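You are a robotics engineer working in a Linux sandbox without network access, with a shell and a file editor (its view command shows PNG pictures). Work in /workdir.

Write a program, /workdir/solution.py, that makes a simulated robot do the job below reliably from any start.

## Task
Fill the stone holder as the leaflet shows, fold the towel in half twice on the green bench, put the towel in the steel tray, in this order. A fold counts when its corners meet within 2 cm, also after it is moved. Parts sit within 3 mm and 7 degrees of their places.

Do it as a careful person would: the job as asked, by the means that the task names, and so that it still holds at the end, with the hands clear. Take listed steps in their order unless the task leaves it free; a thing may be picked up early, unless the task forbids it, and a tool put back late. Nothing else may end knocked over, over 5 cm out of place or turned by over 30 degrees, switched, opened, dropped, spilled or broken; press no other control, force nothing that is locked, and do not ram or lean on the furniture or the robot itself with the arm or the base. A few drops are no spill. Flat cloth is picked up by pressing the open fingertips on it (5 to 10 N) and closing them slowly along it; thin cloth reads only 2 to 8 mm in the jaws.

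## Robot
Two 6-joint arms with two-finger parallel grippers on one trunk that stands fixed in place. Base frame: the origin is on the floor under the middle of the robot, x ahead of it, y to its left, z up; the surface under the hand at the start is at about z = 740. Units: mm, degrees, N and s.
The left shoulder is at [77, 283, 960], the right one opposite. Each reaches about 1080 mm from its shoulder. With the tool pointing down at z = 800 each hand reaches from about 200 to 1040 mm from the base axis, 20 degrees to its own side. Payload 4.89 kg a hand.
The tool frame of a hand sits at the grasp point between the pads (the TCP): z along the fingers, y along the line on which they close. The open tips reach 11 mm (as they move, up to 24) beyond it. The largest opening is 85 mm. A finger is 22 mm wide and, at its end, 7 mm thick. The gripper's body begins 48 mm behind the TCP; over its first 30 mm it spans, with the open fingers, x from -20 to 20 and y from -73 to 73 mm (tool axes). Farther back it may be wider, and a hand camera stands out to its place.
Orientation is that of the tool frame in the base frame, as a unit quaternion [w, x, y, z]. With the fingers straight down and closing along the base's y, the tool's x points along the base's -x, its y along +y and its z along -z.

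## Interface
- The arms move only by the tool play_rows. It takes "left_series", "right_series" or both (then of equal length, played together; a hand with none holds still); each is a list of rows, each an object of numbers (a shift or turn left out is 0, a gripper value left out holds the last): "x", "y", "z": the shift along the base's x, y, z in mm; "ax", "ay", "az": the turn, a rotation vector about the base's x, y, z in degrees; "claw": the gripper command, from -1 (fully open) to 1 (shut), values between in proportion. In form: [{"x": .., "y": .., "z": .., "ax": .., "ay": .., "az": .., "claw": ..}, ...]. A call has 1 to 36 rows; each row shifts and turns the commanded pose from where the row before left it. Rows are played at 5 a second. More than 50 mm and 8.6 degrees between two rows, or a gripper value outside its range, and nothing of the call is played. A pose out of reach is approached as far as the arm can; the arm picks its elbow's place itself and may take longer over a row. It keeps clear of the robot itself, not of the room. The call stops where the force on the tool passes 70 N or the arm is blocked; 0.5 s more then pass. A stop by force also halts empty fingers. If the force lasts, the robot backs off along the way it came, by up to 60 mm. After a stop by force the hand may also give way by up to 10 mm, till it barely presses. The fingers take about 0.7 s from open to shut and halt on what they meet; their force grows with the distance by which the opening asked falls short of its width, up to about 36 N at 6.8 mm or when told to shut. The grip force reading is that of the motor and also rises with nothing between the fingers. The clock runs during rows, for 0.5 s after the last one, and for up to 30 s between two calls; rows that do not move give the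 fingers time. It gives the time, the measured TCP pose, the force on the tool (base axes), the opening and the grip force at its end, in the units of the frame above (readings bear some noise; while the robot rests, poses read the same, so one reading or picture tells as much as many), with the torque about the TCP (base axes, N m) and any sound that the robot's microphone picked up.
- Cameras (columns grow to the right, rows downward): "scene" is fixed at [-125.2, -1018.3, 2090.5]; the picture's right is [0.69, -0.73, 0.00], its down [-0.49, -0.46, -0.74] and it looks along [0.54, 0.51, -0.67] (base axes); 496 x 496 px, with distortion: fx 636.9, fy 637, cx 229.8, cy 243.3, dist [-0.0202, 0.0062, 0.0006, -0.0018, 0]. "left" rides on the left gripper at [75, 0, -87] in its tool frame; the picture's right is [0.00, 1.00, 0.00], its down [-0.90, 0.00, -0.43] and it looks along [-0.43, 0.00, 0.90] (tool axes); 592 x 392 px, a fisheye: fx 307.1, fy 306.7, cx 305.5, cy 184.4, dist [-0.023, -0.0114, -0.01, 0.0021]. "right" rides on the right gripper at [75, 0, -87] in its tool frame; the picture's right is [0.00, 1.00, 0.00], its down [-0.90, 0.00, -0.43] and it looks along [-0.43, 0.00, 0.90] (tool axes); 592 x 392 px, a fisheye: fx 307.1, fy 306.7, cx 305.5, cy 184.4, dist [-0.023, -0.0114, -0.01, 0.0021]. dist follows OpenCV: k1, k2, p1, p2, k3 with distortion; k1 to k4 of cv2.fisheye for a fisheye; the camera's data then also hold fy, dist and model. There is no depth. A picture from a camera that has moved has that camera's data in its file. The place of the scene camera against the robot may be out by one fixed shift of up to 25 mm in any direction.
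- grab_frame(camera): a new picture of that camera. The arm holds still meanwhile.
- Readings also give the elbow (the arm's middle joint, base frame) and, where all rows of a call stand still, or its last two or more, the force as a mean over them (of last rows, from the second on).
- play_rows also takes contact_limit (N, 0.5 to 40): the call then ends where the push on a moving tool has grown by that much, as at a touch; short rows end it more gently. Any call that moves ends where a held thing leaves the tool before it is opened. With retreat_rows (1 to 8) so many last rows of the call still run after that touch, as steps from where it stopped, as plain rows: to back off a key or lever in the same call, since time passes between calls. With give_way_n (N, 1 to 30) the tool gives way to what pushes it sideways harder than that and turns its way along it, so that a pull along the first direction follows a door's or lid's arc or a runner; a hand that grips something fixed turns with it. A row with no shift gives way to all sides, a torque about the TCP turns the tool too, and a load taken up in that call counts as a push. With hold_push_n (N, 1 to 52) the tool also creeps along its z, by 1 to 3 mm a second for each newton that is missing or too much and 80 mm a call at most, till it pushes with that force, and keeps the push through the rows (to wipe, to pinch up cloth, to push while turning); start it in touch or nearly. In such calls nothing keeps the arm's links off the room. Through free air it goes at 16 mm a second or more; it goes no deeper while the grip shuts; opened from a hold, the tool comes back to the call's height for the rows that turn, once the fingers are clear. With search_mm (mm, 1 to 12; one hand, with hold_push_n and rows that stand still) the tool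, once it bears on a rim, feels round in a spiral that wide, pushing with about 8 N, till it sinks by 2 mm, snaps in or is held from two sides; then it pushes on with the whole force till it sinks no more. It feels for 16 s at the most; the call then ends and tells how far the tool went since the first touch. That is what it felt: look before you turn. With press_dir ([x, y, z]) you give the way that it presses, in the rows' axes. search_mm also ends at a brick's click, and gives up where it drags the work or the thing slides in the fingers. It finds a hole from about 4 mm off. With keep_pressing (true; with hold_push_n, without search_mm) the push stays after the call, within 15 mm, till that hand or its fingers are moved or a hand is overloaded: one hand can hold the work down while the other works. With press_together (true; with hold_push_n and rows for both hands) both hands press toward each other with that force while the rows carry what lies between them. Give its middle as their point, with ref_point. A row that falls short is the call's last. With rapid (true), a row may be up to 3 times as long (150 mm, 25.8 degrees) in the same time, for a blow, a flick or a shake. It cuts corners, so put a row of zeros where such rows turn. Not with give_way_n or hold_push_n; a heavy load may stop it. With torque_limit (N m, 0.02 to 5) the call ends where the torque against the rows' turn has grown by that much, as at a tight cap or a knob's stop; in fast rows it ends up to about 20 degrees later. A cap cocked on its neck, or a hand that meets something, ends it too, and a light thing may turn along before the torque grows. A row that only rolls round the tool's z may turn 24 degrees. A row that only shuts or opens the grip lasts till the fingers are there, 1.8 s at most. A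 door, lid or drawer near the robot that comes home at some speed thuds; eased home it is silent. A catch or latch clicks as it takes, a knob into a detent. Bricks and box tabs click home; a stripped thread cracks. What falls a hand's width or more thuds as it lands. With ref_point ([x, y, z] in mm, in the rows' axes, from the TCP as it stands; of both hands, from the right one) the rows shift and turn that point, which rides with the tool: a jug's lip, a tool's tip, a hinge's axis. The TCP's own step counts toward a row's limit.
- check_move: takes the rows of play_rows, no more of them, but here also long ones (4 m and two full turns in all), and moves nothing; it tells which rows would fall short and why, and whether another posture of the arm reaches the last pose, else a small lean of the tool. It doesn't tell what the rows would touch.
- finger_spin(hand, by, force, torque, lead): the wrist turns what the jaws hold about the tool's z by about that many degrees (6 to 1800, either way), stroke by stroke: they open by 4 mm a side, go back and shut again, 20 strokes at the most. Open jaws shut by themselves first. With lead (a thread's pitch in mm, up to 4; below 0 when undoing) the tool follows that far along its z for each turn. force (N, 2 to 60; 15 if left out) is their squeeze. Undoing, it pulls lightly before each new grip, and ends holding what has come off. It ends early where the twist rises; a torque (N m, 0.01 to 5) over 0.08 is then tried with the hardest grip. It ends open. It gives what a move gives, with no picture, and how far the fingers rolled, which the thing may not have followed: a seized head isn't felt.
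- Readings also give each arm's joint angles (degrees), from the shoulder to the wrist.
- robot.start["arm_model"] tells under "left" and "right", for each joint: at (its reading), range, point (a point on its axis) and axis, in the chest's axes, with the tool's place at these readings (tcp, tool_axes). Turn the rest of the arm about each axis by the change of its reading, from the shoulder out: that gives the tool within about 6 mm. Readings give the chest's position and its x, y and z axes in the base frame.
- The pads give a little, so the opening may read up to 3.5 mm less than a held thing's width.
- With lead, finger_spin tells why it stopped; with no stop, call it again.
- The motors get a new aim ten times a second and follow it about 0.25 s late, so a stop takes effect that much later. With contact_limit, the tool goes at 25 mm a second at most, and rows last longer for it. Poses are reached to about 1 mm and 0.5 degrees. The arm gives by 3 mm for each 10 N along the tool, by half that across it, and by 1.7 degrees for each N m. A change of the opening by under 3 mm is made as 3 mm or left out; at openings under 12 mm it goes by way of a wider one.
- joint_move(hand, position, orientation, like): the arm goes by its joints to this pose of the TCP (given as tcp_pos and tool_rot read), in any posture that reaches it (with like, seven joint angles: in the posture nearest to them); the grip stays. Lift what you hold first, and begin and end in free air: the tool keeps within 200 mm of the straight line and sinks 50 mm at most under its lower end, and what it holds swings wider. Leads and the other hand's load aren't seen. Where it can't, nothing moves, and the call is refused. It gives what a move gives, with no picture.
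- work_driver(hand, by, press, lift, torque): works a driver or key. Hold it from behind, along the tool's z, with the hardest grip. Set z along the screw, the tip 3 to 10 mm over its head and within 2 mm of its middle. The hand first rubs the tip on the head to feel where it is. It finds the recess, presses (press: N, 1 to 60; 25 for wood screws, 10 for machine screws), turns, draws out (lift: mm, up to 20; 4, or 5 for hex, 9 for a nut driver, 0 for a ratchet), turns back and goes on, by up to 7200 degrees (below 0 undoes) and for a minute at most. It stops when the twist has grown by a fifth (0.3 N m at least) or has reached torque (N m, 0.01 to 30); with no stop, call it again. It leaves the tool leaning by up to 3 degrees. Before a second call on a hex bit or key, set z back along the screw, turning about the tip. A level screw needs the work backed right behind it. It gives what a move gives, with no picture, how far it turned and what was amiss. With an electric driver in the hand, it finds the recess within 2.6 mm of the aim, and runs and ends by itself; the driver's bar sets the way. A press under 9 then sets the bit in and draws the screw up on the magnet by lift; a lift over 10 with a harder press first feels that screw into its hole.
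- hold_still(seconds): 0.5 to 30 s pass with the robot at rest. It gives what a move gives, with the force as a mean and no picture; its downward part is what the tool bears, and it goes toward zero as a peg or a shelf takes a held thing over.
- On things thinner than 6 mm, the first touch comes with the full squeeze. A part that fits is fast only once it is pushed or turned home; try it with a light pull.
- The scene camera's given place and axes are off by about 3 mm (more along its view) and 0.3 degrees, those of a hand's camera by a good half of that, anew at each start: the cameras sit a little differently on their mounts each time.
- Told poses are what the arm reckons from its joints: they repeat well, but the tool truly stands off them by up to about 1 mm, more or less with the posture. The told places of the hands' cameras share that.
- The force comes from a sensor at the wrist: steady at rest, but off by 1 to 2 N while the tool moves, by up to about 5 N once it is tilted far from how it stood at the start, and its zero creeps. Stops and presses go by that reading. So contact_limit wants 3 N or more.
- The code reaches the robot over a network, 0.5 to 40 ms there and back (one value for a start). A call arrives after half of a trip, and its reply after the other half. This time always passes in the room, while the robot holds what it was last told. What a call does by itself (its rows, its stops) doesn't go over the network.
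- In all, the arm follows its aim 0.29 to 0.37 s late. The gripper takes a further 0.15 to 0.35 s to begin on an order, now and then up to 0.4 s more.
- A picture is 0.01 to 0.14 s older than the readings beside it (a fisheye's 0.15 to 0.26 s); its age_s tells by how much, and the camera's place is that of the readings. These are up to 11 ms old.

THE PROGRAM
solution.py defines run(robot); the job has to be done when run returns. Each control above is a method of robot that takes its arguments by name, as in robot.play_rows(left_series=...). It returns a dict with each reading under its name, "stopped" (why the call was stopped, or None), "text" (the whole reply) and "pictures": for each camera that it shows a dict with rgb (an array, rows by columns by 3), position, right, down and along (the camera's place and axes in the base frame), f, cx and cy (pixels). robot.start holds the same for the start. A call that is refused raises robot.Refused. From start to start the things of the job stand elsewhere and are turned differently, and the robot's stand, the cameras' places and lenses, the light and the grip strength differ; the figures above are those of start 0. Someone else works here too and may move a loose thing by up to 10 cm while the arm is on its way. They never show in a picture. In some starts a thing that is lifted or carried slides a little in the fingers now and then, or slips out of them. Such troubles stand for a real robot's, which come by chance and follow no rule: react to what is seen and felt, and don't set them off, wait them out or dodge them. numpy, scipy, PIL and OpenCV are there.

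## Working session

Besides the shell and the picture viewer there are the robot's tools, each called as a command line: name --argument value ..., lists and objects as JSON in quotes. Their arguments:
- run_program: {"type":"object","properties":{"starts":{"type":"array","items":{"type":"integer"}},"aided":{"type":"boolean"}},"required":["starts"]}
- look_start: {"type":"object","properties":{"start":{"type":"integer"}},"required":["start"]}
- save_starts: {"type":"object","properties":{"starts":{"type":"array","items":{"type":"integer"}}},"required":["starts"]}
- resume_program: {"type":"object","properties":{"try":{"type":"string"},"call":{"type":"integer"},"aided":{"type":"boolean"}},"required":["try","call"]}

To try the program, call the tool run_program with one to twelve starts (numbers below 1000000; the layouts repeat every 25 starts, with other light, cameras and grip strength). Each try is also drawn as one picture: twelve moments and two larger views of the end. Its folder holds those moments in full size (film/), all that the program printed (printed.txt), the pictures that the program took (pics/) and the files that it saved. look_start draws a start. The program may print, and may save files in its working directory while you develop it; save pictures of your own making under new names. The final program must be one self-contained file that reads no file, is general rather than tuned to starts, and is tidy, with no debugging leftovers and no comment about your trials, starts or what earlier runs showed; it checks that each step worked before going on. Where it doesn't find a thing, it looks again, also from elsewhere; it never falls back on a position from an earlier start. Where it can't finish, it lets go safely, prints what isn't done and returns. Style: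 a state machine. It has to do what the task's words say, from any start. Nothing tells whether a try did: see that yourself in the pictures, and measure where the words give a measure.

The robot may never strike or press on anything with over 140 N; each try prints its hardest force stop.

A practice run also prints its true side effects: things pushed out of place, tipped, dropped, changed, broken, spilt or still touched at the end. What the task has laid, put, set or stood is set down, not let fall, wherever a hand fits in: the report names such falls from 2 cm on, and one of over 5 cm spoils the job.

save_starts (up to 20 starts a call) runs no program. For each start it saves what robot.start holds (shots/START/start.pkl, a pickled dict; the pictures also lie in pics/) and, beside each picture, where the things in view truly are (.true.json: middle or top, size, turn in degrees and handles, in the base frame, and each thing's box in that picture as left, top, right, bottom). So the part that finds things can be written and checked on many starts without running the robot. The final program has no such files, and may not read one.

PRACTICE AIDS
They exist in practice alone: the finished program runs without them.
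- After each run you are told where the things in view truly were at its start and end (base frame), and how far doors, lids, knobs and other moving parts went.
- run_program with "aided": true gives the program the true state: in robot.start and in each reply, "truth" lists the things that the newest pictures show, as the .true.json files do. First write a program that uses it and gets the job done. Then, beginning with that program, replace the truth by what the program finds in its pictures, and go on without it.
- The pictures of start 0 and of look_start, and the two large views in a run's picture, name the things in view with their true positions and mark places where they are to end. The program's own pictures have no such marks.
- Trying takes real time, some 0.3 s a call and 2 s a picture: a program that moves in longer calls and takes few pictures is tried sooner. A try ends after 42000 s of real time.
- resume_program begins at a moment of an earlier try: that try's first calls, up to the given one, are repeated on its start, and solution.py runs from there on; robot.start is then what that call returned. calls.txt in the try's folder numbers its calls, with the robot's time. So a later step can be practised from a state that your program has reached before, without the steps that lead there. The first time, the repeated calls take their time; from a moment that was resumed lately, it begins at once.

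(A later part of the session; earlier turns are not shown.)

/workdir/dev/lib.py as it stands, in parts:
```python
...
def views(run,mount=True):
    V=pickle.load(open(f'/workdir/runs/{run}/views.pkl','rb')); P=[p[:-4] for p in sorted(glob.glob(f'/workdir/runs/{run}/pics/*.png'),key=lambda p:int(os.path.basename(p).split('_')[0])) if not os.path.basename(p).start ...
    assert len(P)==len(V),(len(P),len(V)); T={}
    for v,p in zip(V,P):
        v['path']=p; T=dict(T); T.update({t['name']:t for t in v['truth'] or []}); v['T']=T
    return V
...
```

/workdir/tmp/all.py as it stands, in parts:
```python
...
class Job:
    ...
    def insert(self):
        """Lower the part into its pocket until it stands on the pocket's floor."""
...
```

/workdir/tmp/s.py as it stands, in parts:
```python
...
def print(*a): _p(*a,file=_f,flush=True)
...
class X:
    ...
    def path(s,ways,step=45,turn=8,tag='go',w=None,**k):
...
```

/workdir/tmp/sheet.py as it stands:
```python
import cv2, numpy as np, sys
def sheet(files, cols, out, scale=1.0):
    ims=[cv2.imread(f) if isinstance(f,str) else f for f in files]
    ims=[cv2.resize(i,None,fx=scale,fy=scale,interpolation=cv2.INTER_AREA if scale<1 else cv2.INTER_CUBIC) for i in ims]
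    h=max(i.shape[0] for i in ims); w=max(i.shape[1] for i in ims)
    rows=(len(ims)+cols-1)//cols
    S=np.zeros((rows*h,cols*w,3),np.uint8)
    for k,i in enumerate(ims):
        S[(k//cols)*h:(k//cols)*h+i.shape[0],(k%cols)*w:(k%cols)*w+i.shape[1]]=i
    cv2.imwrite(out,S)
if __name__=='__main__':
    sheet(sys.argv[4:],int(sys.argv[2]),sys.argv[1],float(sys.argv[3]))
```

```bash
cd /workdir; cat src/d1_scene.py src/e2_parts.py
```

```text
# ---------------------------------------------------------------- room for hands and parts

def hand_balls(opening):
    """Balls (x, y, z, radius) in the tool's axes that fill the hand, its camera and the wrist."""
    gap, tip = opening / 2, tip_reach(opening)
    balls = [(75, 0, -87, 24), (48, 0, -95, 18), (0, 0, -95, 40), (0, 0, -140, 42), (0, 0, -190, 45),
             (0, 0, -242, 62)] + [(0, y, -68, 21) for y in (-20, 0, 20)]
    for s in (-1, 1):
        balls += [(x, s * (gap + 3.5), tip - z, 3.5) for x in (-8.5, 0, 8.5) for z in (2.5, 12, 22)]
        balls += [(0, s * (gap + 7), tip - 31, 8), (0, s * (gap + 12), tip - 50, 15), (0, s * (36 + gap / 2), -62, 19)]
    return np.array(balls, float)


def held_as(pose, tool):
    """A part's pose in the tool's axes."""
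    return (pose[0] - tool[0]) @ tool[1], tool[1].T @ pose[1]


def part_at(tool, hold):
    return tool[0] + tool[1] @ hold[0], tool[1] @ hold[1]


def tool_at(pose, hold):
    axes = pose[1] @ hold[1].T
    return pose[0] - axes @ hold[0], axes


def upright_box(part, pose):
    """The upright box (middle, axes, half sizes) round a part."""
    level = pose[1][:2] * part.size
    axes = turn(bearing(level[:, np.linalg.norm(level, axis=0).argmax()]) * UP)
    return pose[0], axes, np.abs(axes.T @ pose[1]) @ part.size / 2


def slab(place, size, top, offset=(0, 0)):
    """A box that stands on the bench at a place (x, y, turn)."""
    axes = turn(place[2] * UP)
    return (at_height(place, (BENCH + top) / 2) + axes @ [*offset, 0], axes,
            np.array([*size, top - BENCH]) / 2)


def lift_needed(balls, positions, axes, boxes, aside, above):
    """For many poses: how much higher the balls must be to clear the bench and the boxes."""
    points = np.reshape(positions, (-1, 1, 3)) + balls[:, :3] @ np.reshape(axes, (-1, 3, 3)).transpose(0, 2, 1)
    floor = np.tile(BENCH + balls[:, 3], (len(points), 1))
    for middle, box_axes, half in boxes:
        beside = np.linalg.norm(np.maximum(np.abs((points - middle) @ box_axes[:, :2]) - half[:2], 0), axis=2)
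        height = np.sqrt(np.maximum(balls[:, 3] ** 2 - np.maximum(beside - aside, 0) ** 2, 0))
        floor = np.where(beside < balls[:, 3] + aside, np.maximum(floor, middle[2] + half[2] + height), floor)
    return (floor + above - points[..., 2]).max(1)


@dataclass
class Grasp:
    hand: str
    hold: tuple                                 # the part's pose in the tool's axes
    width: float
    opening: float
    face: np.ndarray                            # the normal, in the part's axes, of the face that the hand comes from

    def way_out(self, pose):
        """The direction in which the open hand comes and goes."""
        way = pose[1] @ self.face + 0.4 * UP
        return way / np.linalg.norm(way)

    def closed_on(self, pose, tool):
        """The grasp as it has come out: the jaws centre the part and lay it along their pads."""
        position, axes = held_as(pose, tool)
        squared = turn(np.degrees(np.cross(axes @ self.hold[1][1], [0, 1, 0]))) @ axes
        return replace(self, hold=(position * [1, 0, 1], squared))


def ways_to_grasp(hand, part, pose, for_pocket):
    """Grasps across the part, each with how awkward it is. Those for the pocket come from above, across its width."""
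    size, frames = part.size, [np.eye(3)]
    if part.round:
        axis = pose[1][:, 2]
        closings = [heading(90 + a) for a in (0, 30, -30, 60, -60, 90)] if axis[2] > 0.9 else [np.cross(UP, axis)]
        frames = [pose[1].T @ square_to(axis, closing) for closing in closings]
    faces = [(2, 1)] if for_pocket else itertools.permutations(range(3), 2)
    for frame, (outward, across), sign, flip in itertools.product(frames, faces, (1, -1), (1, -1)):
        face, closing = sign * frame[:, outward], flip * frame[:, across]
        from_below = pose[1][2] @ face < -0.3 or part.round and face[2] < 0
        if size[across] > 76 or abs(pose[1][2] @ closing) > 0.7 or from_below:
            continue
        ahead = np.cross(closing, face)
        shifts = (0, 20, -20) if size[3 - outward - across] > 70 else (0,)
        for tilt, gap, shift in itertools.product((15, 25) if for_pocket else (15, 25, 35, 0), (8, 4), shifts):
            axes = np.column_stack([ahead, closing, face]) @ down(180, tilt)
            if outward == 2:
                deepest = 52 if part.round else min(part.height - 27, 30)
            else:
                deepest = min(size[outward] - 3 - 11 * math.sin(math.radians(tilt)) - 4 * (size[outward] > 23), 30)
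            wrist = pose[1] @ axes
            awkward = (abs(wrap(bearing(wrist[:, 1]) - 90)) / 60 + 3 * (1 + wrist[2, 2]) + abs(shift) / 5
                       + (8 - gap) / 2 + abs(tilt - 15) / 15)
            for depth in [deepest] + [less for less in (16, 11) if less < deepest - 2 and not for_pocket]:
                tips = face * (size[outward] / 2 - depth) + ahead * (shift + depth * math.tan(math.radians(tilt)) / 3)
                hold = held_as((np.zeros(3), np.eye(3)), (tips - tip_reach(size[across]) * axes[:, 2], axes))
                grasp = Grasp(hand, hold, size[across], min(size[across] + 2 * gap, 85), face)
                yield awkward + 8 * (1 - depth / deepest), grasp


class Scene:
    """Where everything is, and the grasps and ways that this leaves."""

    def __init__(self):
        self.holder = self.towel = self.tray = self.front = self.sides = None
        self.poses = {}

    def seat(self, part, grasp=None, lift=0.0):
        """The part's pose in its pocket or so far above that; with a grasp, the way round that suits the hand."""
        axes = turn(self.holder[2] * UP)
        xy = self.holder[:2] + axes[:2, :2] @ part.pocket
        if grasp:
            axes = axes @ square_to(grasp.face, grasp.hold[1][1]).T
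        return resting(part, xy, axes, HOLDER_TOP - POCKET_DEPTH + lift)

    def work_area(self, around=(0, 0), reach=np.inf):
        """The plan of the bench before the leaflet, or of its part round a point."""
        return Plan(np.maximum((self.front - 10, self.sides[0] - 10), np.subtract(around[:2], reach)),
                    np.minimum((self.holder[0] + 100, self.sides[1] + 10), np.add(around[:2], reach)))

    def part_boxes(self, but=None):
        return [upright_box(part, pose) for part, pose in self.poses.items() if part != but]

    def boxes(self, but=None):
        boxes = self.part_boxes(but) + [slab(self.holder, HOLDER_SIZE, HOLDER_TOP),
                                        slab(self.holder, (60, 480), BENCH + 60, (135, 30)),
                                        slab(self.holder, (200, 480), BENCH + 280, (265, 30))]
        if self.towel is not None:
            boxes.append(slab(self.towel, TOWEL_SIZES[0], BENCH + 4))
        if self.tray is not None:
            boxes += [slab(self.tray + [0, 0, angle], (6, TRAY_SIDE), TRAY_RIM, (TRAY_SIDE / 2 - 3, 0))
                      for angle in (0, 90, 180, 270)] + [slab(self.tray, (TRAY_SIDE, TRAY_SIDE), BENCH + 4)]
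        return boxes

    def cruise(self):
        return max([CRUISE] + [middle[2] + half[2] + 55 for middle, _, half in self.part_boxes()])

    def on_bench(self, points):
        """How far points lie inside the bench's front and side edges."""
        x, y = points[..., 0], points[..., 1]
        return np.minimum(x - self.front, np.minimum(y - self.sides[0], self.sides[1] - y))

    def has_room(self, grasp, pose, boxes):
        """Whether the open hand can come to the part in this pose and leave again."""
        position, axes = tool_at(pose, grasp.hold)
        way = position + np.array([0, 25, 50, 90])[:, None] * grasp.way_out(pose)
        return (-axes[2, 2] > math.cos(math.radians(71)) and position[1] * SIDE[grasp.hand] > -330
                and all(room_to_spare(grasp.hand, way[k], axes) > 18 for k in (0, -1))
                and lift_needed(hand_balls(grasp.opening), way, [axes] * len(way), boxes, 1.5, 1).max() <= 0)

    def grasps(self, hand, part, pose, for_pocket):
        """The grasps that there is room for, the handiest first."""
        boxes = self.boxes(part)
        ranked = sorted(ways_to_grasp(hand, part, pose, for_pocket), key=lambda pair: pair[0])
        return (grasp for _, grasp in ranked if self.has_room(grasp, pose, boxes))

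    def pocket_grasp(self, part, pose):
        return next(self.grasps("right", part, pose, True), None)

    def free_spots(self, part):
        """Bare places before the holder, those with room and near the part first."""
        steps = itertools.product(np.arange(55, 215, 25), np.arange(-210, 240, 25))
        spots = np.array([[self.front + x, self.holder[1] + y, BENCH] for x, y in steps])
        room = self.on_bench(spots)
        for middle, axes, half in self.boxes(part):
            beside = np.maximum(np.abs((spots - middle) @ axes) - half, 0)
            room = np.minimum(room, np.linalg.norm(beside[:, :2], axis=1))
        order = np.argsort(0.08 * np.linalg.norm(spots - self.poses[part][0], axis=1) - np.minimum(room, 60))
        return spots[order[room[order] > 22]]

    def set_downs(self, part, grasp, spot, up):
        """The poses at a spot, with this own direction upward, in which the hand can leave the part."""
        boxes, closing = self.boxes(part), grasp.hold[1][1]
        for angle in (0, 30, -30, 60, -60, 90, -90, 120, -120):
            axes = turn(angle * UP) @ square_to(up, closing).T
            pose = resting(part, spot, axes)
            rims = np.pad(solids(part)[0].middles, ((0, 0), (0, 1)))
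            if (self.on_bench(corners_of(part, pose)).min() > 20 and self.has_room(grasp, pose, boxes)
                    and lift_needed(rims, *pose, boxes, 10, -1)[0] <= 0):
                yield pose

    def detour(self, part):
        """A grasp and a pose on the bench from which the part can go to its pocket, or at least nearer to that."""
        pose, spots = self.poses[part], self.free_spots(part)
        grasps = [grasp for hand in ("right", "left")
                  for grasp in itertools.islice(self.grasps(hand, part, pose, False), 40)]
        for aim in ("upright", "on end", "as it is"):
            for spot, grasp in itertools.product(spots[:40], grasps):
                closing, wrist = grasp.hold[1][1], -grasp.hold[1][2]
                up = {"upright": UP * (1 if part.round else np.sign(wrist[2])),
                      "on end": np.array([np.sign(wrist[0]), 0, 0]),
                      "as it is": grasp.face if part.round else upward(pose[1])}[aim]
                if abs(up @ closing) > 0.1 or up @ wrist < 0.33 or aim == "on end" and part.round:
                    continue
                elsewhere = aim == "as it is" and np.linalg.norm(spot[:2] - pose[0][:2]) > 50
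                for target in self.set_downs(part, grasp, spot, up):
                    if elsewhere or self.pocket_grasp(part, target):
                        return grasp, target
        raise Trouble(f"there is no room to take the {part.name}")

    def place_aside(self, part, grasp):
        """The nearest pose on the bench in which the held part can be left as it is turned now."""
        for spot in self.free_spots(part):
            for target in self.set_downs(part, grasp, spot, upward(self.poses[part][1])):
                return target
        raise Trouble(f"there is no room to leave the {part.name}")

    def low_way(self, part, grasp, start, end):
        """The tool's poses that carry the part from start to above end, low and round what is in the way."""
        rims = np.vstack([solid.middles for solid in solids(part)])[::2] @ grasp.hold[1].T + grasp.hold[0]
        balls = np.vstack([hand_balls(grasp.width), np.pad(rims, ((0, 0), (0, 1)))])
        boxes, ways = self.boxes(part) + [slab(self.towel, TOWEL_SIZES[0], BENCH + TOWEL_RIDGES)], []
        middle = (start[0] + end[0]) / 2
        swing = 4 * np.linalg.norm(turn_between(start[1], turning(grasp.hand, start, end, [0.25])[0]))
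        vias = [middle + [x, y, 0] for x in (0, -50, 50, -110, 110) for y in (0, -50, 50, -110, 110)]
        for via in vias + [end[0] - [130, 0, 0], end[0] - [0, 70, 0], end[0] - [90, 80, 0]]:
            first = np.linspace(0, 1, 2 + int(max(np.linalg.norm(via - start[0]) / 18, swing / 6)))
            second = np.linspace(0, 1, 2 + int(np.linalg.norm(end[0] - via) / 18))[1:]
            positions = np.vstack([start[0] + np.outer(first, via - start[0]), via + np.outer(second, end[0] - via)])
            axes = turning(grasp.hand, start, end, np.r_[first, np.ones(len(second))])
            lift = lift_needed(balls, positions, axes, boxes, 9, 14)
            positions[:, 2] = maximum_filter1d(positions[:, 2] + lift, 3)
            risk = np.maximum(45 - self.on_bench(positions), 0)
            cost = np.sum(positions[:, 2] - min(start[0][2], end[0][2]) + 15 + 3 * risk)
            ways.append((cost, list(zip(positions, axes))))
        for _, way in sorted(ways, key=lambda pair: pair[0]):
            if all(room_to_spare(grasp.hand, *pose) > 5 for pose in way):
                return way
        raise Trouble(f"there is no way to carry the {part.name}")

    def from_tray(self, points):
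        """How far points lie outside the tray."""
        return np.linalg.norm(np.maximum(np.abs(in_axes_of(self.tray, points)) - TRAY_SIDE / 2, 0), axis=-1)

    def askew(self, course):
        """The angle between a course and the nearest of the tray's diagonals."""
        return wrap(course - self.tray[2] - 45, 90)

    def run_up(self):
        """The best place for the folded towel before it is drawn into the tray, closed corner first."""
        options = []
        for course in range(10, 130, 2):
            places = (np.r_[self.tray[:2] - distance * heading(course)[:2], course - CLOSED_CORNER]
                      for distance in itertools.count(250, 4))
            place = next(place for place in places if self.from_tray(patch_corners(place, TOWEL_SIZES[2])[3]) > 36)
            corners = patch_corners(place, TOWEL_SIZES[2])
            reach = min(room_to_spare("left", at_height(xy, BENCH + 130), down(180)) for xy in (place, corners[3]))
            room = min(self.on_bench(corners).min() + 8, reach - 15,
                       corners[:, 1].min() - self.holder[1] - HOLDER_SIZE[1] / 2 - 20)
            options.append((abs(self.askew(course)) + 3 * max(-room, 0), course, place))
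        return min(options, key=lambda option: option[0])[2]


def has_gone(part, scene, view):
    """Whether the picture should show the part plainly, and does not."""
    pose = scene.poses[part]
    near = np.linalg.norm(pose[0] - view.place) < 330 and view.shows(pose[0])
    if not near or hidden(view.place, corners_of(part, pose), scene.part_boxes(part)).mean() > 0.3:
        return False
    share = Sighting(part, [view]).coloured(pose)
    log("neighbour", part.colour, share)  #DBG
    return share is not None and share < 0.35
    # ------------------------------------------------------------ filling the holder

    def next_part(self):
        self.part = next((part for part in PARTS if part not in self.seated), None)
        if self.part is None:
            return self.check_holder
        return self.plan_grasp if self.part in self.scene.poses else self.seek_part

    def seek_part(self):
        """The part is not where it was thought to be: look near there, then everywhere."""
        if not self.find_again(self.part, self.tries(self.seek_part)):
            raise Trouble(f"the {self.part.name} is not in sight")
        self.resume = self.next_part
        return self.next_part

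    def find_again(self, part, attempt):
        if part in self.scene.poses:
            place = at_height(self.scene.poses[part][0], 965) + ELSEWHERE[attempt % 4]
            hand = "left" if place[1] > self.scene.holder[1] + 340 else "right"
            views = [self.look_from(hand, place + (x, y, 0)) for x, y in ((-70, -90), (-70, 90), (30, 0))]
            if self.found_seated(part, views) or self.note_part(part, views, self.scene.work_area(place, 200)):
                return True
        views = self.overview("right", attempt) + self.overview("left", attempt)
        return self.found_seated(part, views) or self.note_part(part, views, self.scene.work_area())

    def found_seated(self, part, views):
        """Whether the pictures show the part home in its pocket; if so, it is booked as done."""
        seat = self.scene.seat(part)
        if seat_fit(part, seat, nearest_views(views, seat[0] + 25 * UP), self.scene.part_boxes(part)) > 4:
            return False
        self.scene.poses[part] = seat
        self.seated += [part] * (part not in self.seated)
        return True

    def plan_grasp(self):
        """Take the part straight to its pocket if that can be done, else to a better place on the bench."""
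        self.resume = self.seek_part
        self.grasp, self.target = self.scene.pocket_grasp(self.part, self.scene.poses[self.part]), None
        if self.grasp is None:
            self.grasp, self.target = self.scene.detour(self.part)
        log("plan", self.grasp.hand, self.grasp.opening, self.grasp.face, self.target and (self.target[0], self.target[1][2]))  #DBG
        return self.approach

    def approach(self):
        """Stop short of the part, and see that it and its neighbours still stand where they stood."""
        part, grasp, scene = self.part, self.grasp, self.scene
        position, axes = tool_at(scene.poses[part], grasp.hold)
        self.fly(grasp.hand, (position + STAND_OFF * grasp.way_out(scene.poses[part]), axes), grasp.opening)
        self.views = [self.arms.look(grasp.hand)]
        self.confirm_part()
        for other in set(scene.poses) - {part, *self.seated}:
            if self.visits["moved", part, other] == 0 and has_gone(other, scene, self.views[0]):
                self.visits["moved", part, other] += 1
                self.find_again(other, 0)
                return self.plan_grasp
        return self.grip

    def confirm_part(self):
        """Refine the part's pose in the latest pictures."""
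        before = self.scene.poses[self.part]
        spread = RESTING if np.abs(before[1][2]).max() > 0.998 else (3, 3, 3, 3, 3, 3)
        pose, rating = Sighting(self.part, self.views, self.scene.part_boxes(self.part)).fit(before, spread)
        log("confirm", rating, pose[0] - before[0], turn_between(before[1], pose[1]), true_error(self, pose))  #DBG
        if rating < LIKELY or np.linalg.norm(pose[0] - before[0]) > 12:
            raise Trouble(f"the {self.part.name} is not where it was")
        self.scene.poses[self.part] = settled(self.part, pose)

    def grip(self):
        """Go astride the part, look once more and close the jaws."""
        arms, part, grasp, hand = self.arms, self.part, self.grasp, self.grasp.hand
        position, axes = tool_at(self.scene.poses[part], grasp.hold)
        if arms.move(hand, (position, axes), contact_limit=6):
            raise Trouble(f"the fingers met something beside the {part.name}")
        self.views.append(arms.look(hand))
        self.confirm_part()
        arms.jaws([hand], 0)
        arms.rest()
        self.grasp = grasp.closed_on(self.scene.poses[part], arms.pose(hand))
        log("grip", arms.opening(hand), self.grasp.hold[0] - grasp.hold[0])  #DBG
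        other_way = abs(arms.opening(hand) - part.length) < abs(arms.opening(hand) - part.width)
        if grasp.width in (part.length, part.width) and other_way != (grasp.width == part.length) and not part.round:
            self.scene.poses[part] = self.scene.poses[part][0], self.scene.poses[part][1] @ turn(90 * UP)
            self.let_go()
            return self.plan_grasp
        if not self.has_hold():
            raise Trouble(f"the jaws did not close on the {part.name}'s sides")
        self.holding = True
        return self.carry

    def has_hold(self):
        return -3.5 < self.arms.opening(self.grasp.hand) - self.grasp.width < 2

    def carry(self):
        """Take the part low over the bench to above its pocket or its new place."""
        arms, part, hand = self.arms, self.part, self.grasp.hand
        goal = self.target or self.scene.seat(part, self.grasp, POCKET_DEPTH)
        way = self.scene.low_way(part, self.grasp, arms.aim[hand], tool_at(goal, self.grasp.hold))
        stopped = arms.move(hand, *way, step=20)
        self.scene.poses[part] = part_at(arms.pose(hand), self.grasp.hold)
        if stopped or not self.has_hold():
            raise Trouble(f"the {part.name} slipped or met something")
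        self.measure_hold()
        return self.set_down if self.target else self.insert

    def measure_hold(self):
        """See whether the part has slid down between the fingers."""
        view = self.arms.look(self.grasp.hand)
        thought = part_at(view.tool, self.grasp.hold)
        pose, rating = Sighting(self.part, [view]).fit(thought, (0.3, 0.3, 8, 0.2, 0.2, 0.2))
        slide = thought[0][2] - pose[0][2]
        log("hold", rating, slide, true_error(self, thought))  #DBG
        if rating > LIKELY and slide > 2.5:
            self.grasp = replace(self.grasp, hold=held_as((thought[0] - slide * UP, thought[1]), view.tool))

    def lower(self, pose, by, limit=5):
        """From where the part is in this pose, feel down for up to so far; return how far it went."""
        hand = self.grasp.hand
        position, axes = tool_at(pose, self.grasp.hold)
        self.arms.move(hand, (position - by * UP, axes), step=2, contact_limit=limit)
        return position[2] - self.arms.pose(hand)[0][2]

    def set_down(self):
        arms, hand = self.arms, self.grasp.hand
        if self.lower(self.target, 12) > 11 or not self.has_hold():
            raise Trouble(f"the {self.part.name} did not come to stand")
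        self.scene.poses[self.part] = self.target
        self.let_go()
        return self.plan_grasp

    def put_aside(self):
        """Leave the held part on a free place of the bench, to take it anew."""
        self.measure_hold()
        self.scene.poses[self.part] = part_at(self.arms.pose(self.grasp.hand), self.grasp.hold)
        self.target = self.scene.place_aside(self.part, self.grasp)
        return self.carry

    def let_go(self):
        """Open the jaws no wider than they came, and leave the way they came."""
        self.holding = False
        if self.grasp:
            hand = self.grasp.hand
            way = self.grasp.way_out(part_at(self.arms.aim[hand], self.grasp.hold))
            self.arms.jaws([hand], self.grasp.opening)
            self.arms.move(hand, self.arms.shifted(hand, STAND_OFF * way), step=25)
            self.grasp = None

    def insert(self):
        """Lower the part into its pocket until it stands on the pocket's floor."""
        arms, part, hand = self.arms, self.part, self.grasp.hand
        position, axes = self.scene.seat(part, self.grasp, POCKET_DEPTH)
        on_rim = position + self.drift * heading(self.scene.holder[2] + 90), axes
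        if part.length > 60:
            on_rim = self.lead_in(on_rim)
        else:
            arms.settle(hand, *tool_at((on_rim[0] + 7 * UP, axes), self.grasp.hold))
        depth = self.lower(on_rim, POCKET_DEPTH + 5, limit=7)
        if depth < POCKET_DEPTH - 7 and part.length <= 60:
            arms.play({hand: [arms.row()] * 4}, hold_push_n=10, search_mm=3, press_dir=[0, 0, -1])
            depth = tool_at(on_rim, self.grasp.hold)[0][2] - arms.pose(hand)[0][2]
            log("searched", arms.reading["text"][-200:])  #DBG
        log("insert", depth, arms.reading[hand + "_moment"])  #DBG
        if depth < POCKET_DEPTH - 7 or not self.has_hold():
            raise Trouble(f"the {part.name} did not go into its pocket")
        self.grasp = replace(self.grasp, opening=part.width + 9)
        self.scene.poses[part] = self.scene.seat(part)
        self.let_go()
        return self.check_seat

    def lead_in(self, on_rim):
        """Dip a long part's near end into the pocket, draw it to the pocket's end and level it there.

        Returns the pose on the rim over the place where it now hangs.
        """
        arms, part, hand, hold = self.arms, self.part, self.grasp.hand, self.grasp.hold
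        frame = turn(self.scene.holder[2] * UP)
        heel = on_rim[0] - frame @ [part.length / 2, 0, part.height / 2]
        slope = math.degrees(math.asin(16 / part.length))

        def tool(*heel_at, pitch=slope):
            tipped = turn(-pitch * frame[:, 1])
            return tool_at((heel + frame @ heel_at + tipped @ (on_rim[0] - heel), tipped @ on_rim[1]), hold)

        arms.move(hand, tool(4, 0, 14))
        for aside in np.roll(POCKET_TRIES, -self.tries(self.insert)):
            arms.move(hand, tool(4, aside, 6))
            arms.settle(hand, *tool(4, aside, 6))
            if not arms.move(hand, tool(4, aside, -6), step=1.5, contact_limit=3):
                break
        else:
            raise Trouble(f"the {part.name} met the pocket's rim")
        if not arms.move(hand, tool(-5, aside, -6), step=0.4, contact_limit=3):
            raise Trouble(f"the {part.name} did not find the pocket's end")
        inset = 0.8 + (arms.pose(hand)[0] - tool(0, aside, -6)[0]) @ frame[:, 0]
        self.drift += 0.6 * aside
        log("lead", inset, aside, self.drift)  #DBG
        arms.move(hand, *[tool(inset, aside, -6, pitch=pitch) for pitch in np.linspace(slope, 0, 6)], contact_limit=8)
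        return on_rim[0] + frame @ [inset, aside, 0], on_rim[1]

    def check_seat(self):
        return self.next_part if self.found_seated(self.part, [self.arms.look("right")]) else self.seek_part

    def check_holder(self):
        """See all the parts in their pockets before going on."""
        attempt = self.tries(self.check_holder)
        place = at_height(self.scene.holder, 930) + ELSEWHERE[attempt % 4]
        views = [self.look_from("right", place + (-40, y, 0), tilt=8) for y in (-110, 0, 110)]
        self.seated = []
        if all([self.found_seated(part, views) for part in PARTS]):
            return self.see_towel
        self.resume = self.next_part
        self.part = next(part for part in PARTS if part not in self.seated)
        return self.seek_part
```

```bash
cd /workdir; head -48 runs/046_start406/log.txt | cut -c1-260; cat runs/046_start406/printed.txt | tail -20; tail -40 runs/046_start406/calls.txt | cut -c1-300 | head -30
```

```text
STATE find_holder None
play left:[[539.9 560.3 1029.7] 85.2 [-0.1 0.2 -0.2]] 6    1.9
play right:[[640.6 -180.1 1029.3] 85.2 [0 -0.3 0.3]] 3    3.2
VIEW 0 right find_holder None
play right:[[639.8 -439.9 1029.5] 85.2 [0.2 0.3 0]] 6    6.3
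VIEW 1 right find_holder None
play right:[[827.4 -439.7 1029.3] 85.2 [0.1 0.4 0]] 6    9.2
VIEW 2 right find_holder None
play right:[[827.5 -179.9 1029.2] 85.2 [0.3 -0.1 0.3]] 6    12.2
VIEW 3 right find_holder None
holder 0.62 [944 -218 0]
play right:[[923 -218.4 930.8] 85.2 [0 -0.1 0.7]] 6    15.2
VIEW 4 right find_holder None
play right:[[898.8 -178.3 901.3] 85.2 [-0.6 0.1 -0.1]] 12    19.5
VIEW 5 right find_holder None
play right:[[899.6 -217.9 871.2] 85.2 [0 0.2 0.5]] 13    23.9
VIEW 6 right find_holder None
play right:[[898.9 -257.1 900.4] 85.2 [0.3 -0.8 0.8]] 13    28.2
VIEW 7 right find_holder None
play right:[[864.6 -217.8 860.4] 85.2 [-0.1 0 1]] 13    32.5
VIEW 8 right find_holder None
measured [944.47 -213.37 -0.09 768.04 1.63 -0.73 1.22 -0.11 0.28 -0.12 0.24] [0.95 0.92 0.92 0.92 0.88]
play right:[[539.9 -559.6 1030.8] 85.2 [-0.3 -0.2 0.6]] 13    37.4
play left:[[827.8 -23.7 928.9] 85.2 [0.1 -0.4 -0.5]] 15    41.1
VIEW 9 left find_holder None
play left:[[879.1 -24 899] 85.2 [0.3 0.4 0]] 9    44.6
VIEW 10 left find_holder None
play left:[[805.3 -98.2 899.8] 85.2 [0.7 -0.3 0.2]] 6    47.6
VIEW 11 left find_holder None
measured [943.71 -213.19 0.03 768.02 0.34 -0.14 1.19 -0 0.1 -0.17 0.46] [0.96 0.97 0.94]
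STATE find_things None
play left:[[797 80 1028.7] 85.2 [0 0.1 -0.2]] 6    50.8
VIEW 12 left find_things None
play left:[[640 80 1028.3] 85.2 [0.6 0 -0.2]] 6    53.7
VIEW 13 left find_things None
play left:[[639.7 300.7 1028.6] 85.2 [0.4 -0.2 0.4]] 6    56.7
VIEW 14 left find_things None
play left:[[827.3 300.8 1027.9] 85.2 [0.2 0.3 -0.4]] 6    59.6
VIEW 15 left find_things None
play left:[[826.8 521.1 1028.6] 85.2 [0.1 -0.2 -0.5]] 6    62.6
VIEW 16 left find_things None
play left:[[640 520.8 1028.2] 85.2 [0.1 -0.2 -0.1]] 6    65.5
VIEW 17 left find_things None
patch [358 313] 0.93 [855.47 128.63 0]
patch [235 235] 0.94 [933.47 472.63 21]
things 625.47 [-472.37 727.63] [855.47 128.63 0] [933.47 472.63 21]
seat blue 0 3.09 [0.09 -0.94 -2.92]
search blue [763.47 -96.37] [0.97]
carry: the coarse water stone slipped or met something
approach: the coarse water stone is not where it was
carry: the coarse water stone slipped or met something
approach: a pose is out of the arm's reach
recover: a pose is out of the arm's reach
recover: a pose is out of the arm's reach
recover: a pose is out of the arm's reach
recover: a pose is out of the arm's reach
recover: a pose is out of the arm's reach
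Not done: the coarse water stone into the holder, the medium water stone into the holder, the fine water stone into the holder, the leather strop into the holder, the long slip stone into the holder, the short slip stone into the holder, the rubbing stone into the holder, the polishing bar into the holder, the honing oil flask into the holder, the towel's first fold, the towel's second fold, the towel into the tray
give_up: a pose is out of the arm's reach
96 134.4 s hold_still
97 136.1 s play_rows
98 138.0 s play_rows
99 139.7 s play_rows
100 141.6 s play_rows
101 142.6 s hold_still
102 142.6 s grab_frame
103 144.5 s play_rows
104 145.5 s hold_still
105 145.5 s grab_frame
106 146.8 s play_rows
107 147.8 s hold_still
108 147.9 s grab_frame
109 152.7 s play_rows
110 153.7 s hold_still
111 153.7 s grab_frame
112 158.9 s play_rows
113 159.9 s hold_still
114 159.9 s grab_frame
115 162.8 s play_rows
116 163.8 s hold_still
117 170.6 s play_rows
118 171.6 s hold_still
119 171.6 s grab_frame
120 174.5 s play_rows
121 176.4 s play_rows
122 177.9 s play_rows
123 181.7 s play_rows
124 183.0 s play_rows
125 183.9 s play_rows
```

```bash
cd /workdir; sed -n 49,110p runs/046_start406/log.txt | cut -c1-260 | grep -v "^seat\|^search\|^noted" | head -50; cat runs/046_start406/calls.txt | sed -n 1,3p | cut -c1-200
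```

```text
STATE next_part None
STATE plan_grasp blue
plan right 42 [0 0 1] None
STATE approach blue
play left:[[539.8 560.3 1029.3] 85.2 [0.4 0.3 0]] 3    80.6
play right:[[715.5 -102.5 890.9] 41.6 [0.4 0 0.5]] 13    83.9
VIEW 18 right approach blue
confirm 0.91 [0.46 0.3 -0.27] [0.03 -0.01 -0.29] None
neighbour red 0.75
neighbour brown 0.71
neighbour yellow 0.8
STATE grip blue
play right:[[716.2 -102.3 790.6] 41.6 [0.4 0.1 1]] 3 contact_limit:6   90.2
VIEW 19 right grip blue
confirm 0.48 [-0 -0.02 -0.23] [0.01 -0.01 -0.03] None
play right:[[716.3 -102.6 790.7] 26 [0.4 -1.7 1.4]] 3    93.7
grip 26 [0.43 0 0.82]
STATE carry blue
play right:[[778.7 -99.2 842.5] 26 [-3.7 -0.4 0.6]] 16  stopped in row 9 (right hand): the force on the tool passed its limit at 70 N (the reading  96.9
SETBACK the coarse water stone slipped or met something
STATE recover blue
STATE put_aside blue
VIEW 20 right put_aside blue
hold 0.17 -1.98 None
STATE carry blue
play right:[[751.7 -98.6 803.8] 26 [1.6 0.3 -0.6]] 6    100.4
VIEW 21 right carry blue
hold 0.33 2.08 None
STATE set_down blue
play right:[[751.7 -98.5 801.1] 26 [0.2 0 -3.1]] 13 contact_limit:5 stopped in row 4 (right hand): the force on the tool changed by as much as was asked; the   103.2
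play right:[[751.7 -98.5 802.2] 41.6 [0.4 0.2 0.4]] 3    104.9
play right:[[751.4 -98.8 901.6] 41.6 [0.1 -0.2 0.3]] 4    106.4
STATE plan_grasp blue
plan right 42 [0 0 1] None
STATE approach blue
play right:[[751.4 -98.5 890.3] 41.6 [0 0.3 0.6]] 4    107.9
VIEW 22 right approach blue
1 1.9 s play_rows
2 3.2 s play_rows
3 4.2 s hold_still
```

View /workdir/runs/046_start406/film.png

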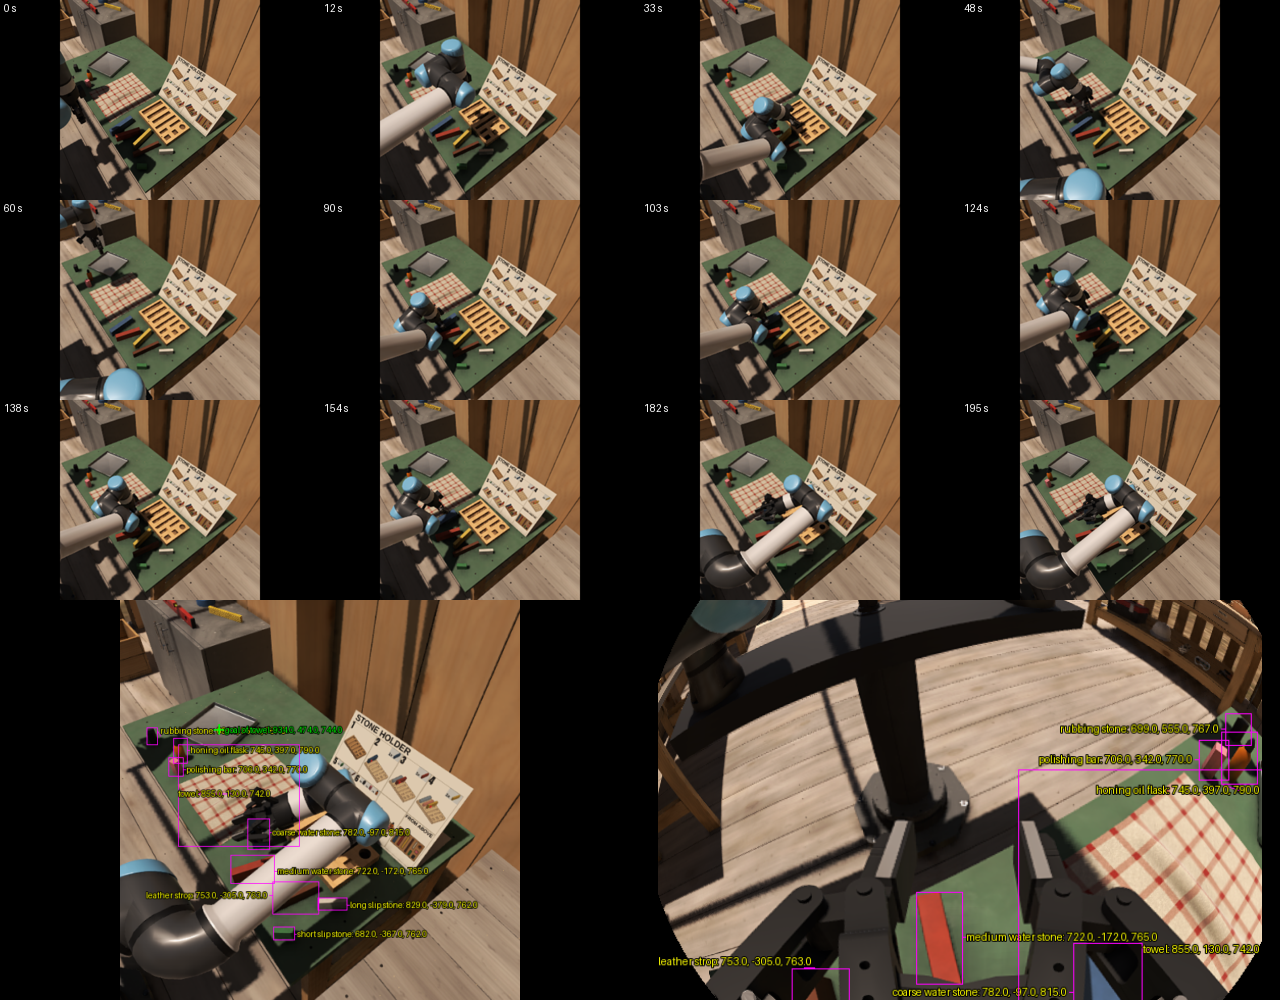

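```bash
cd /workdir; ls runs/046_start406/pics | sed -n 1,200p | grep png | sed -n 19,36p | tr '\n' ' '; grep "noted blue" runs/046_start406/log.txt; cat dev/lib.py | head -50; cat src/b3_parts.py
```

```text
059_left.png 062_left.png 066_left.png 071_right.png 075_right.png 081_right.png 084_right.png 092_right.png 098_right.png 101_right.png 104_right.png 108_right.png 112_right.png 121_right.png 125_right.png 128_right.png 132_right.png 135_right.png noted blue [[719.51 -102.11 765] [0 0 1] -174.63]
noted blue [[768.83 -99.39 765] [0 -0 1] 179.96]
noted blue [[768.8 -64.68 753] [0 1 0] 0.19]
import sys,json,glob,os,pickle,numpy as np,cv2
sys.path.insert(0,'/workdir'); from dev.truth import layout
def log(*a,**k): pass
def note_view(*a): pass
TAG=['']; true_error=lambda *a:0
open('/workdir/tmp/all.py','w').write('\n'.join(open(f).read() for f in sorted(glob.glob('/workdir/src/[a-z]*.py')))); exec(compile(open('/workdir/tmp/all.py').read(),'/workdir/tmp/all.py','exec'))
CAMAX=np.array([[0,1,0],[-.9025,0,-.4307],[-.4307,0,.9025]]).T
def loadview(path,opening=85,mount=np.zeros(6),tool=None):
    d=json.load(open(path+'.json')); d['rgb']=cv2.imread(path+'.png')[...,::-1]
    if tool is None:
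        u,_,vt=np.linalg.svd(np.column_stack([d[k] for k in('right','down','along')])@CAMAX.T); R=u@vt; tool=(np.array(d['position'])-R@[75,0,-87],R)
    return View(d,tool,opening,mount)
def save(path,imgs,cols=3,scale=1):
    imgs=[cv2.resize(np.clip(i if i.ndim==3 else np.dstack([i]*3),0,255).astype(np.uint8),None,fx=scale,fy=scale,interpolation=cv2.INTER_AREA if scale<1 else cv2.INTER_CUBIC) for i in imgs]
    H=max(i.shape[0] for i in imgs);W=max(i.shape[1] for i in imgs); o=np.zeros((-(-len(imgs)//cols)*H,cols*W,3),np.uint8)
    for k,i in enumerate(imgs): o[k//cols*H:k//cols*H+i.shape[0],k%cols*W:k%cols*W+i.shape[1]]=i
    cv2.imwrite(path,o[...,::-1])
def outline(img,mask,c=(255,0,255)):
    img=img.copy(); m=mask.astype(np.uint8); img[cv2.dilate(m,np.ones((2,2)))!=m]=c; return img
def views(run,mount=True):
    V=pickle.load(open(f'/workdir/runs/{run}/views.pkl','rb')); P=[p[:-4] for p in sorted(glob.glob(f'/workdir/runs/{run}/pics/*.png'),key=lambda p:int(os.path.basename(p).split('_')[0])) if not os.path.basename(p).startswith('000')]
    assert len(P)==len(V),(len(P),len(V)); T={}
    for v,p in zip(V,P):
        v['path']=p; T=dict(T); T.update({t['name']:t for t in v['truth'] or []}); v['T']=T
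    return V
def getview(v,mount=None): return loadview(v['path'],v['opening'],np.array(v['mount'] if mount is None else mount),tuple(map(np.array,v['tool'])))
np.set_printoptions(precision=2,suppress=True,linewidth=200)
import time
def tpose(t): return np.array(t['centre'],float),turn(UP*(t['yaw']+90))
def err(part,pose,t):
    c,A=tpose(t); d=(pose[0]-c)@A; a=wrap(bearing(pose[1][:,0])-t['yaw']-90,180)*(not part.round); return np.r_[d,a,np.degrees(np.arccos(min(1,abs(pose[1][2,2]))))]
def draw(v,part,pose,r=50,s=4):
    c=v.project(pose[0]); x0,y0=np.clip((c-r).astype(int),0,[592-2*r,392-2*r]); im=cv2.resize(v.rgb[y0:y0+2*r,x0:x0+2*r],None,fx=s,fy=s,interpolation=cv2.INTER_CUBIC).clip(0,255).astype(np.uint8).copy()
    e=np.vstack([so.edges((v.place-pose[0])@pose[1]) for so in solids(part)])
    for p in v.project(placed(e,*pose)[:,0]): cv2.circle(im,tuple(((p-[x0,y0]+.5)*s).astype(int)),1,(255,0,255),-1)
    return im
# ---------------------------------------------------------------- the parts

RESTING = (4, 4, 0.3, 0.2, 0.2, 4)              # how well a pose is known: shifts, then turns
ANYHOW = (6, 6, 10, 14, 14, 6)
SURE, LIKELY = 0.7, 0.45                        # ratings of a fit


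class Solid:
    """A convex body of one colour, its edges cut into pieces. Each piece knows its two faces' normals."""

    def __init__(self, colour, corners, bare_below=np.inf):
        self.colour, self.corners = colour, corners
        hull, pieces = ConvexHull(corners), []
        for face, (triangle, neighbours) in enumerate(zip(hull.simplices, hull.neighbors)):
            for k, other in enumerate(neighbours):
                left, right = hull.equations[[face, other], :3]
                start, end = corners[np.delete(triangle, k)]
                if other > face and left @ right < 0.9999:
                    if np.cross(left, right) @ (end - start) < 0:
                        left, right = right, left
                    count = max(1, round(np.linalg.norm(end - start) / 6))
                    step = (end - start) / count
                    pieces += [(start + (n + 0.5) * step, step, left, right) for n in range(count)]
        self.middles, self.steps, self.left, self.right = np.moveaxis(np.array(pieces), 1, 0)
        self.bare = self.middles[:, 2] < bare_below

    def facing(self, camera):
        """Whether the faces left and right of each piece are turned to the camera (in own axes)."""
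        return [camera @ normals.T > (self.middles * normals).sum(1) for normals in (self.left, self.right)]

    def edges(self, camera):
        """The outline and the creases that the camera sees."""
        left, right = self.facing(camera)
        shown = (left != right) | (left & ((self.left * self.right).sum(1) < 0.2))
        ways = self.steps / np.linalg.norm(self.steps, axis=1, keepdims=True)
        return np.stack([self.middles, ways], 1)[shown & self.bare]

    def sums(self, view, running, middles, axes):
        """For many poses: an image's sum over the outline's inside (from its running sums), and its area."""
        left, right = self.facing(np.einsum("ni,nij->nj", view.place - middles, axes))
        points = middles[:, None] + self.middles @ axes.transpose(0, 2, 1)
        pixels = view.project(points)
        rise = (view.project(points + 0.1 * self.steps @ axes.transpose(0, 2, 1)) - pixels)[..., 1] * 10
        weights = rise * (right.astype(float) - left)
        pixels = np.clip(pixels, 0, [running.shape[1] - 1, running.shape[0] - 1])
        return (view.sample(running, pixels) * weights[..., None]).sum(1).T


@cache
def solids(part):
    """A part's bodies about its middle, in its own axes: length, width and height."""
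    if not part.round:
        half = part.size / 2 - 0.4              # the rounded edges make it look smaller
        return (Solid(part.colour, box_corners(-half, half)),)

    def turned(*profile):
        return np.vstack([circle(diameter, top - depth, 20)[:, 0] for depth, diameter in profile])

    top = part.height / 2
    return (Solid(part.colour, turned((part.height, part.width), (38, part.width), (24.5, 19)), top - 25),
            Solid("black", turned((24.5, 19), (12, 19), (0, 6)), top - 1))


def corners_of(part, pose):
    return pose[0] + np.vstack([solid.corners for solid in solids(part)]) @ pose[1].T


def standing_height(part, axes):
    return np.abs(axes[2]) @ part.size


def resting(part, xy, axes, floor=BENCH):
    """The pose in which the part, turned so, touches the floor."""
    return at_height(xy, floor + standing_height(part, axes) / 2), axes


def upward(axes):
    """Which of a part's own directions points most nearly up."""
    most = np.abs(axes[2]).argmax()
    return np.eye(3)[most] * np.sign(axes[2, most])


def settled(part, pose):
    """A pose in which the part very nearly rests on the bench is taken for the one in which it does."""
    up = pose[1] @ upward(pose[1])
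    level = resting(part, pose[0], turn(np.degrees(np.cross(up, UP))) @ pose[1])
    return level if up[2] > math.cos(math.radians(6)) and abs(level[0][2] - pose[0][2]) < 4 else pose


def evidence_of(part, colour, view):
    """The view's evidence of a colour, less the patches too wide to be the part (floor, towel, tray)."""
    evidence = view.evidence(colour)
    if colour not in ("black", "white"):
        return evidence
    radius = 0.6 * np.hypot(*np.sort(part.size)[:2]) * view.focal[0] / max(view.place[2] - BENCH - 70, 50)
    patches = cv2.morphologyEx(((evidence > 0) | ~view.free).astype(np.uint8), cv2.MORPH_CLOSE, np.ones((7, 7)))
    cores = cv2.distanceTransform(patches, cv2.DIST_L2, 5) > radius
    wide = cv2.distanceTransform((~cores).astype(np.uint8), cv2.DIST_L2, 5) < radius + 3
    return np.where(wide, np.minimum(evidence, 0), evidence)


class Sighting:
    """Judges and fits the poses of one part in a few pictures."""

    def __init__(self, part, views, others=()):
        self.part, self.views, self.others = part, views, others
        self.running = [{solid.colour: np.dstack([evidence_of(part, solid.colour, view), view.free])
                         .cumsum(1, dtype=np.float32) for solid in solids(part)} for view in views]
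        self.random = np.random.default_rng(0)

    def colour_sums(self, middles, axes):
        """For many poses: the evidence within the outlines and the pixels there, over all pictures."""
        return sum(solid.sums(view, running[solid.colour], middles, axes)
                   for view, running in zip(self.views, self.running) for solid in solids(self.part))

    def by_colour(self, pose, spread, frame, pivot):
        """Narrow down the pose whose outlines hold the most of the part's colour."""
        mean, spread = np.zeros(6), np.array(spread, float)
        for _ in range(7):
            steps = mean + spread * self.random.standard_normal((120, 6))
            score = self.colour_sums(*stepped(pose, steps, frame, pivot))[0]
            best = steps[np.argsort(-score)[:15]]
            mean, spread = best.mean(0), 0.4 * spread + 0.6 * best.std(0)
        return stepped(pose, mean, frame, pivot)

    def by_edges(self, pose, spread, frame, pivot):
        """The pose that fits the edges best, and how far they bear it out."""
        shown = {}
        for view in self.views:
            edges = np.vstack([solid.edges((view.place - pose[0]) @ pose[1]) for solid in solids(self.part)])
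            shown[view] = edges[~hidden(view.place, placed(edges, *pose)[:, 0], self.others)]

        def model(view, steps):
            return placed(shown[view], *stepped(pose, steps, frame, pivot))

        views = [view for view in self.views if len(shown[view]) > 4]
        if not views:
            return pose, 0.0
        steps, misses = fit_edges(views, model, np.zeros(6), spread, (5, 3, 2))
        return stepped(pose, steps, frame, pivot), agreement(misses)

    def coloured(self, pose):
        """The share of the outlines that has the part's colour; None if too little is in sight."""
        evidence, area = self.colour_sums(pose[0][None], pose[1][None])[:, 0]
        opaque = 0.55 if self.part.round else 1.0
        return (1 + evidence / area) / 2 / opaque if area > 200 else None

    def fit(self, pose, spread, frame=np.eye(3), pivot=None):
        """Refine a pose, known to about spread along and about the frame's axes; also rates it (0 to 1)."""
        pivot = pose[0] if pivot is None else pivot
        fits = []
        for start in (pose, self.by_colour(pose, spread, frame, pivot)):
            found, borne_out = self.by_edges(start, spread, frame, pivot)
            fits.append((found, borne_out * np.clip(((self.coloured(found) or 0) - 0.25) / 0.45, 0, 1)))
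        return max(fits, key=lambda fit: fit[1])

    def rough_pose(self, xy, rest, floor):
        """The best of many places and turns about a spot, for one way of resting."""
        count, reach = 900, 8 + self.part.size.max() / 7
        axes = turn(self.random.uniform(0, 360, (count, 1)) * UP) @ rest
        middles = resting(self.part, xy, rest, floor)[0] + self.random.normal(0, reach, (count, 3)) * [1, 1, 0]
        best = self.colour_sums(middles, axes)[0].argmax()
        return self.by_colour((middles[best], axes[best]), (6, 6, 0.1, 0.1, 0.1, 8), np.eye(3), middles[best])


def colour_spots(part, views, plan, count=4):
    """Where the part's colour gathers on the bench, best first."""
    total, seen = 0.0, 0
    for view in views:
        evidence = np.maximum(evidence_of(part, part.colour, view), -0.3)
        for z in (BENCH + 8, BENCH + 20, BENCH + 36):
            values, in_sight = drape(view, evidence, plan.xy, z)
            total, seen = total + values * in_sight, seen + in_sight
    layer = ((total - 0.3 * np.maximum(6 - seen, 0)) / np.maximum(seen, 6)).astype(np.float32)
    size = math.sqrt(part.length * part.width) / 4 / plan.CELL
    peaks = cv2.GaussianBlur(layer, (0, 0), size) - 0.8 * cv2.GaussianBlur(layer, (0, 0), 3 * size)
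    for _ in range(count):
        xy = plan.xy[np.unravel_index(peaks.argmax(), peaks.shape)]
        peaks[np.linalg.norm(plan.xy - xy, axis=2) < 30 + part.length / 3] = -np.inf
        yield xy


def nearest_views(views, point, count=4):
    showing = [view for view in views if view.shows(point)]
    return sorted(showing, key=lambda view: np.linalg.norm(view.place - point))[:count]


def search_part(part, views, plan, others):
    """The part's pose, upright if it is, else lying or leaning anyhow; None if it is not seen."""
    spots = [(xy, nearest_views(views, at_height(xy, BENCH + 25))) for xy in colour_spots(part, views, plan)]
    spots = [(xy, Sighting(part, some, others)) for xy, some in spots if len(some) > 1]
    rests = [np.eye(3), turn([90, 0, 0])] + [turn([0, 90, 0])] * (not part.round)
    best = None, LIKELY
    for spread, ways, floors, count, trust in ((RESTING, rests[:1], [BENCH], 4, 1.0),
                                               (RESTING, rests[1:], [BENCH], 4, 0.9),
                                               (ANYHOW, rests, [BENCH, HOLDER_TOP], 2, 0.8)):
        for xy, sighting in spots[:count]:
            fits = [sighting.fit(sighting.rough_pose(xy, rest, floor), spread) for rest in ways for floor in floors]
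            pose, rating = max(fits, key=lambda fit: fit[1])
            if trust * rating > best[1]:
                best = settled(part, pose), trust * rating
            log("search", part.colour, xy, [fit[1] for fit in fits])  #DBG
            if best[1] > SURE:
                return best[0]
    return best[0]


def seat_fit(part, seat, views, others):
    """How far what stands out of the pocket is from where it belongs; infinite if it is not the part."""
    if not views:
        return np.inf
    stub = replace(part, height=part.height - POCKET_DEPTH)
    due = resting(stub, *seat, HOLDER_TOP)
    spread = (0.3, 0.3, 0.3, 0.2, 0.1, 0.1) if len(views) == 1 else (0.7, 0.7, 3, 0.5, 2, 0.3)
    pose, rating = Sighting(stub, views, others).fit(due, spread)
    off = np.linalg.norm(corners_of(stub, pose) - corners_of(stub, due), axis=1).mean()
    log("seat", part.colour, rating, off, pose[0] - due[0])  #DBG
    return off if rating > 0.5 else np.inf


def stepped(pose, steps, frame, pivot):
    """A pose after a shift along and a turn about the frame's axes; steps may hold many."""
    rotation = turn(steps[..., 3:] @ frame.T)
    return pivot + rotation @ (pose[0] - pivot) + steps[..., :3] @ frame.T, rotation @ pose[1]


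def hidden(camera, points, boxes):
    """Which points lie behind one of the boxes (middle, axes, half sizes) or in it."""
    behind = np.zeros(len(points), bool)
    for middle, axes, half in boxes:
        start, rays = (camera - middle) @ axes, (points - camera) @ axes + 1e-9
        ends = np.sort([(-half - start) / rays, (half - start) / rays], axis=0)
        behind |= ends[0].max(1) < np.minimum(ends[1].min(1), 0.99)
    return behind
```

```bash
cd /workdir; python3 tmp/sheet.py tmp/s.png 2 1 runs/046_start406/pics/{071,075,081,084}_right.png 2>&1 | tail -1; python3 - <<'E'
import sys; sys.path.insert(0,'/workdir')
exec(open('dev/lib.py').read())
V=views('046_start406')
for k in range(17,24): print(k,V[k]['path'][-14:],V[k]['tag'] if 'tag' in V[k] else '',np.round(V[k]['tool'][0]))
E
```

```text
17 /pics/066_left find_things None [ 640.  521. 1028.]
18 pics/071_right approach blue [ 716. -103.  891.]
19 pics/075_right grip blue [ 716. -102.  791.]
20 pics/081_right put_aside blue [778. -99. 842.]
21 pics/084_right carry blue [752. -99. 804.]
22 pics/092_right approach blue [751. -98. 890.]
23 pics/098_right seek_part blue [ 686. -188.  990.]
```

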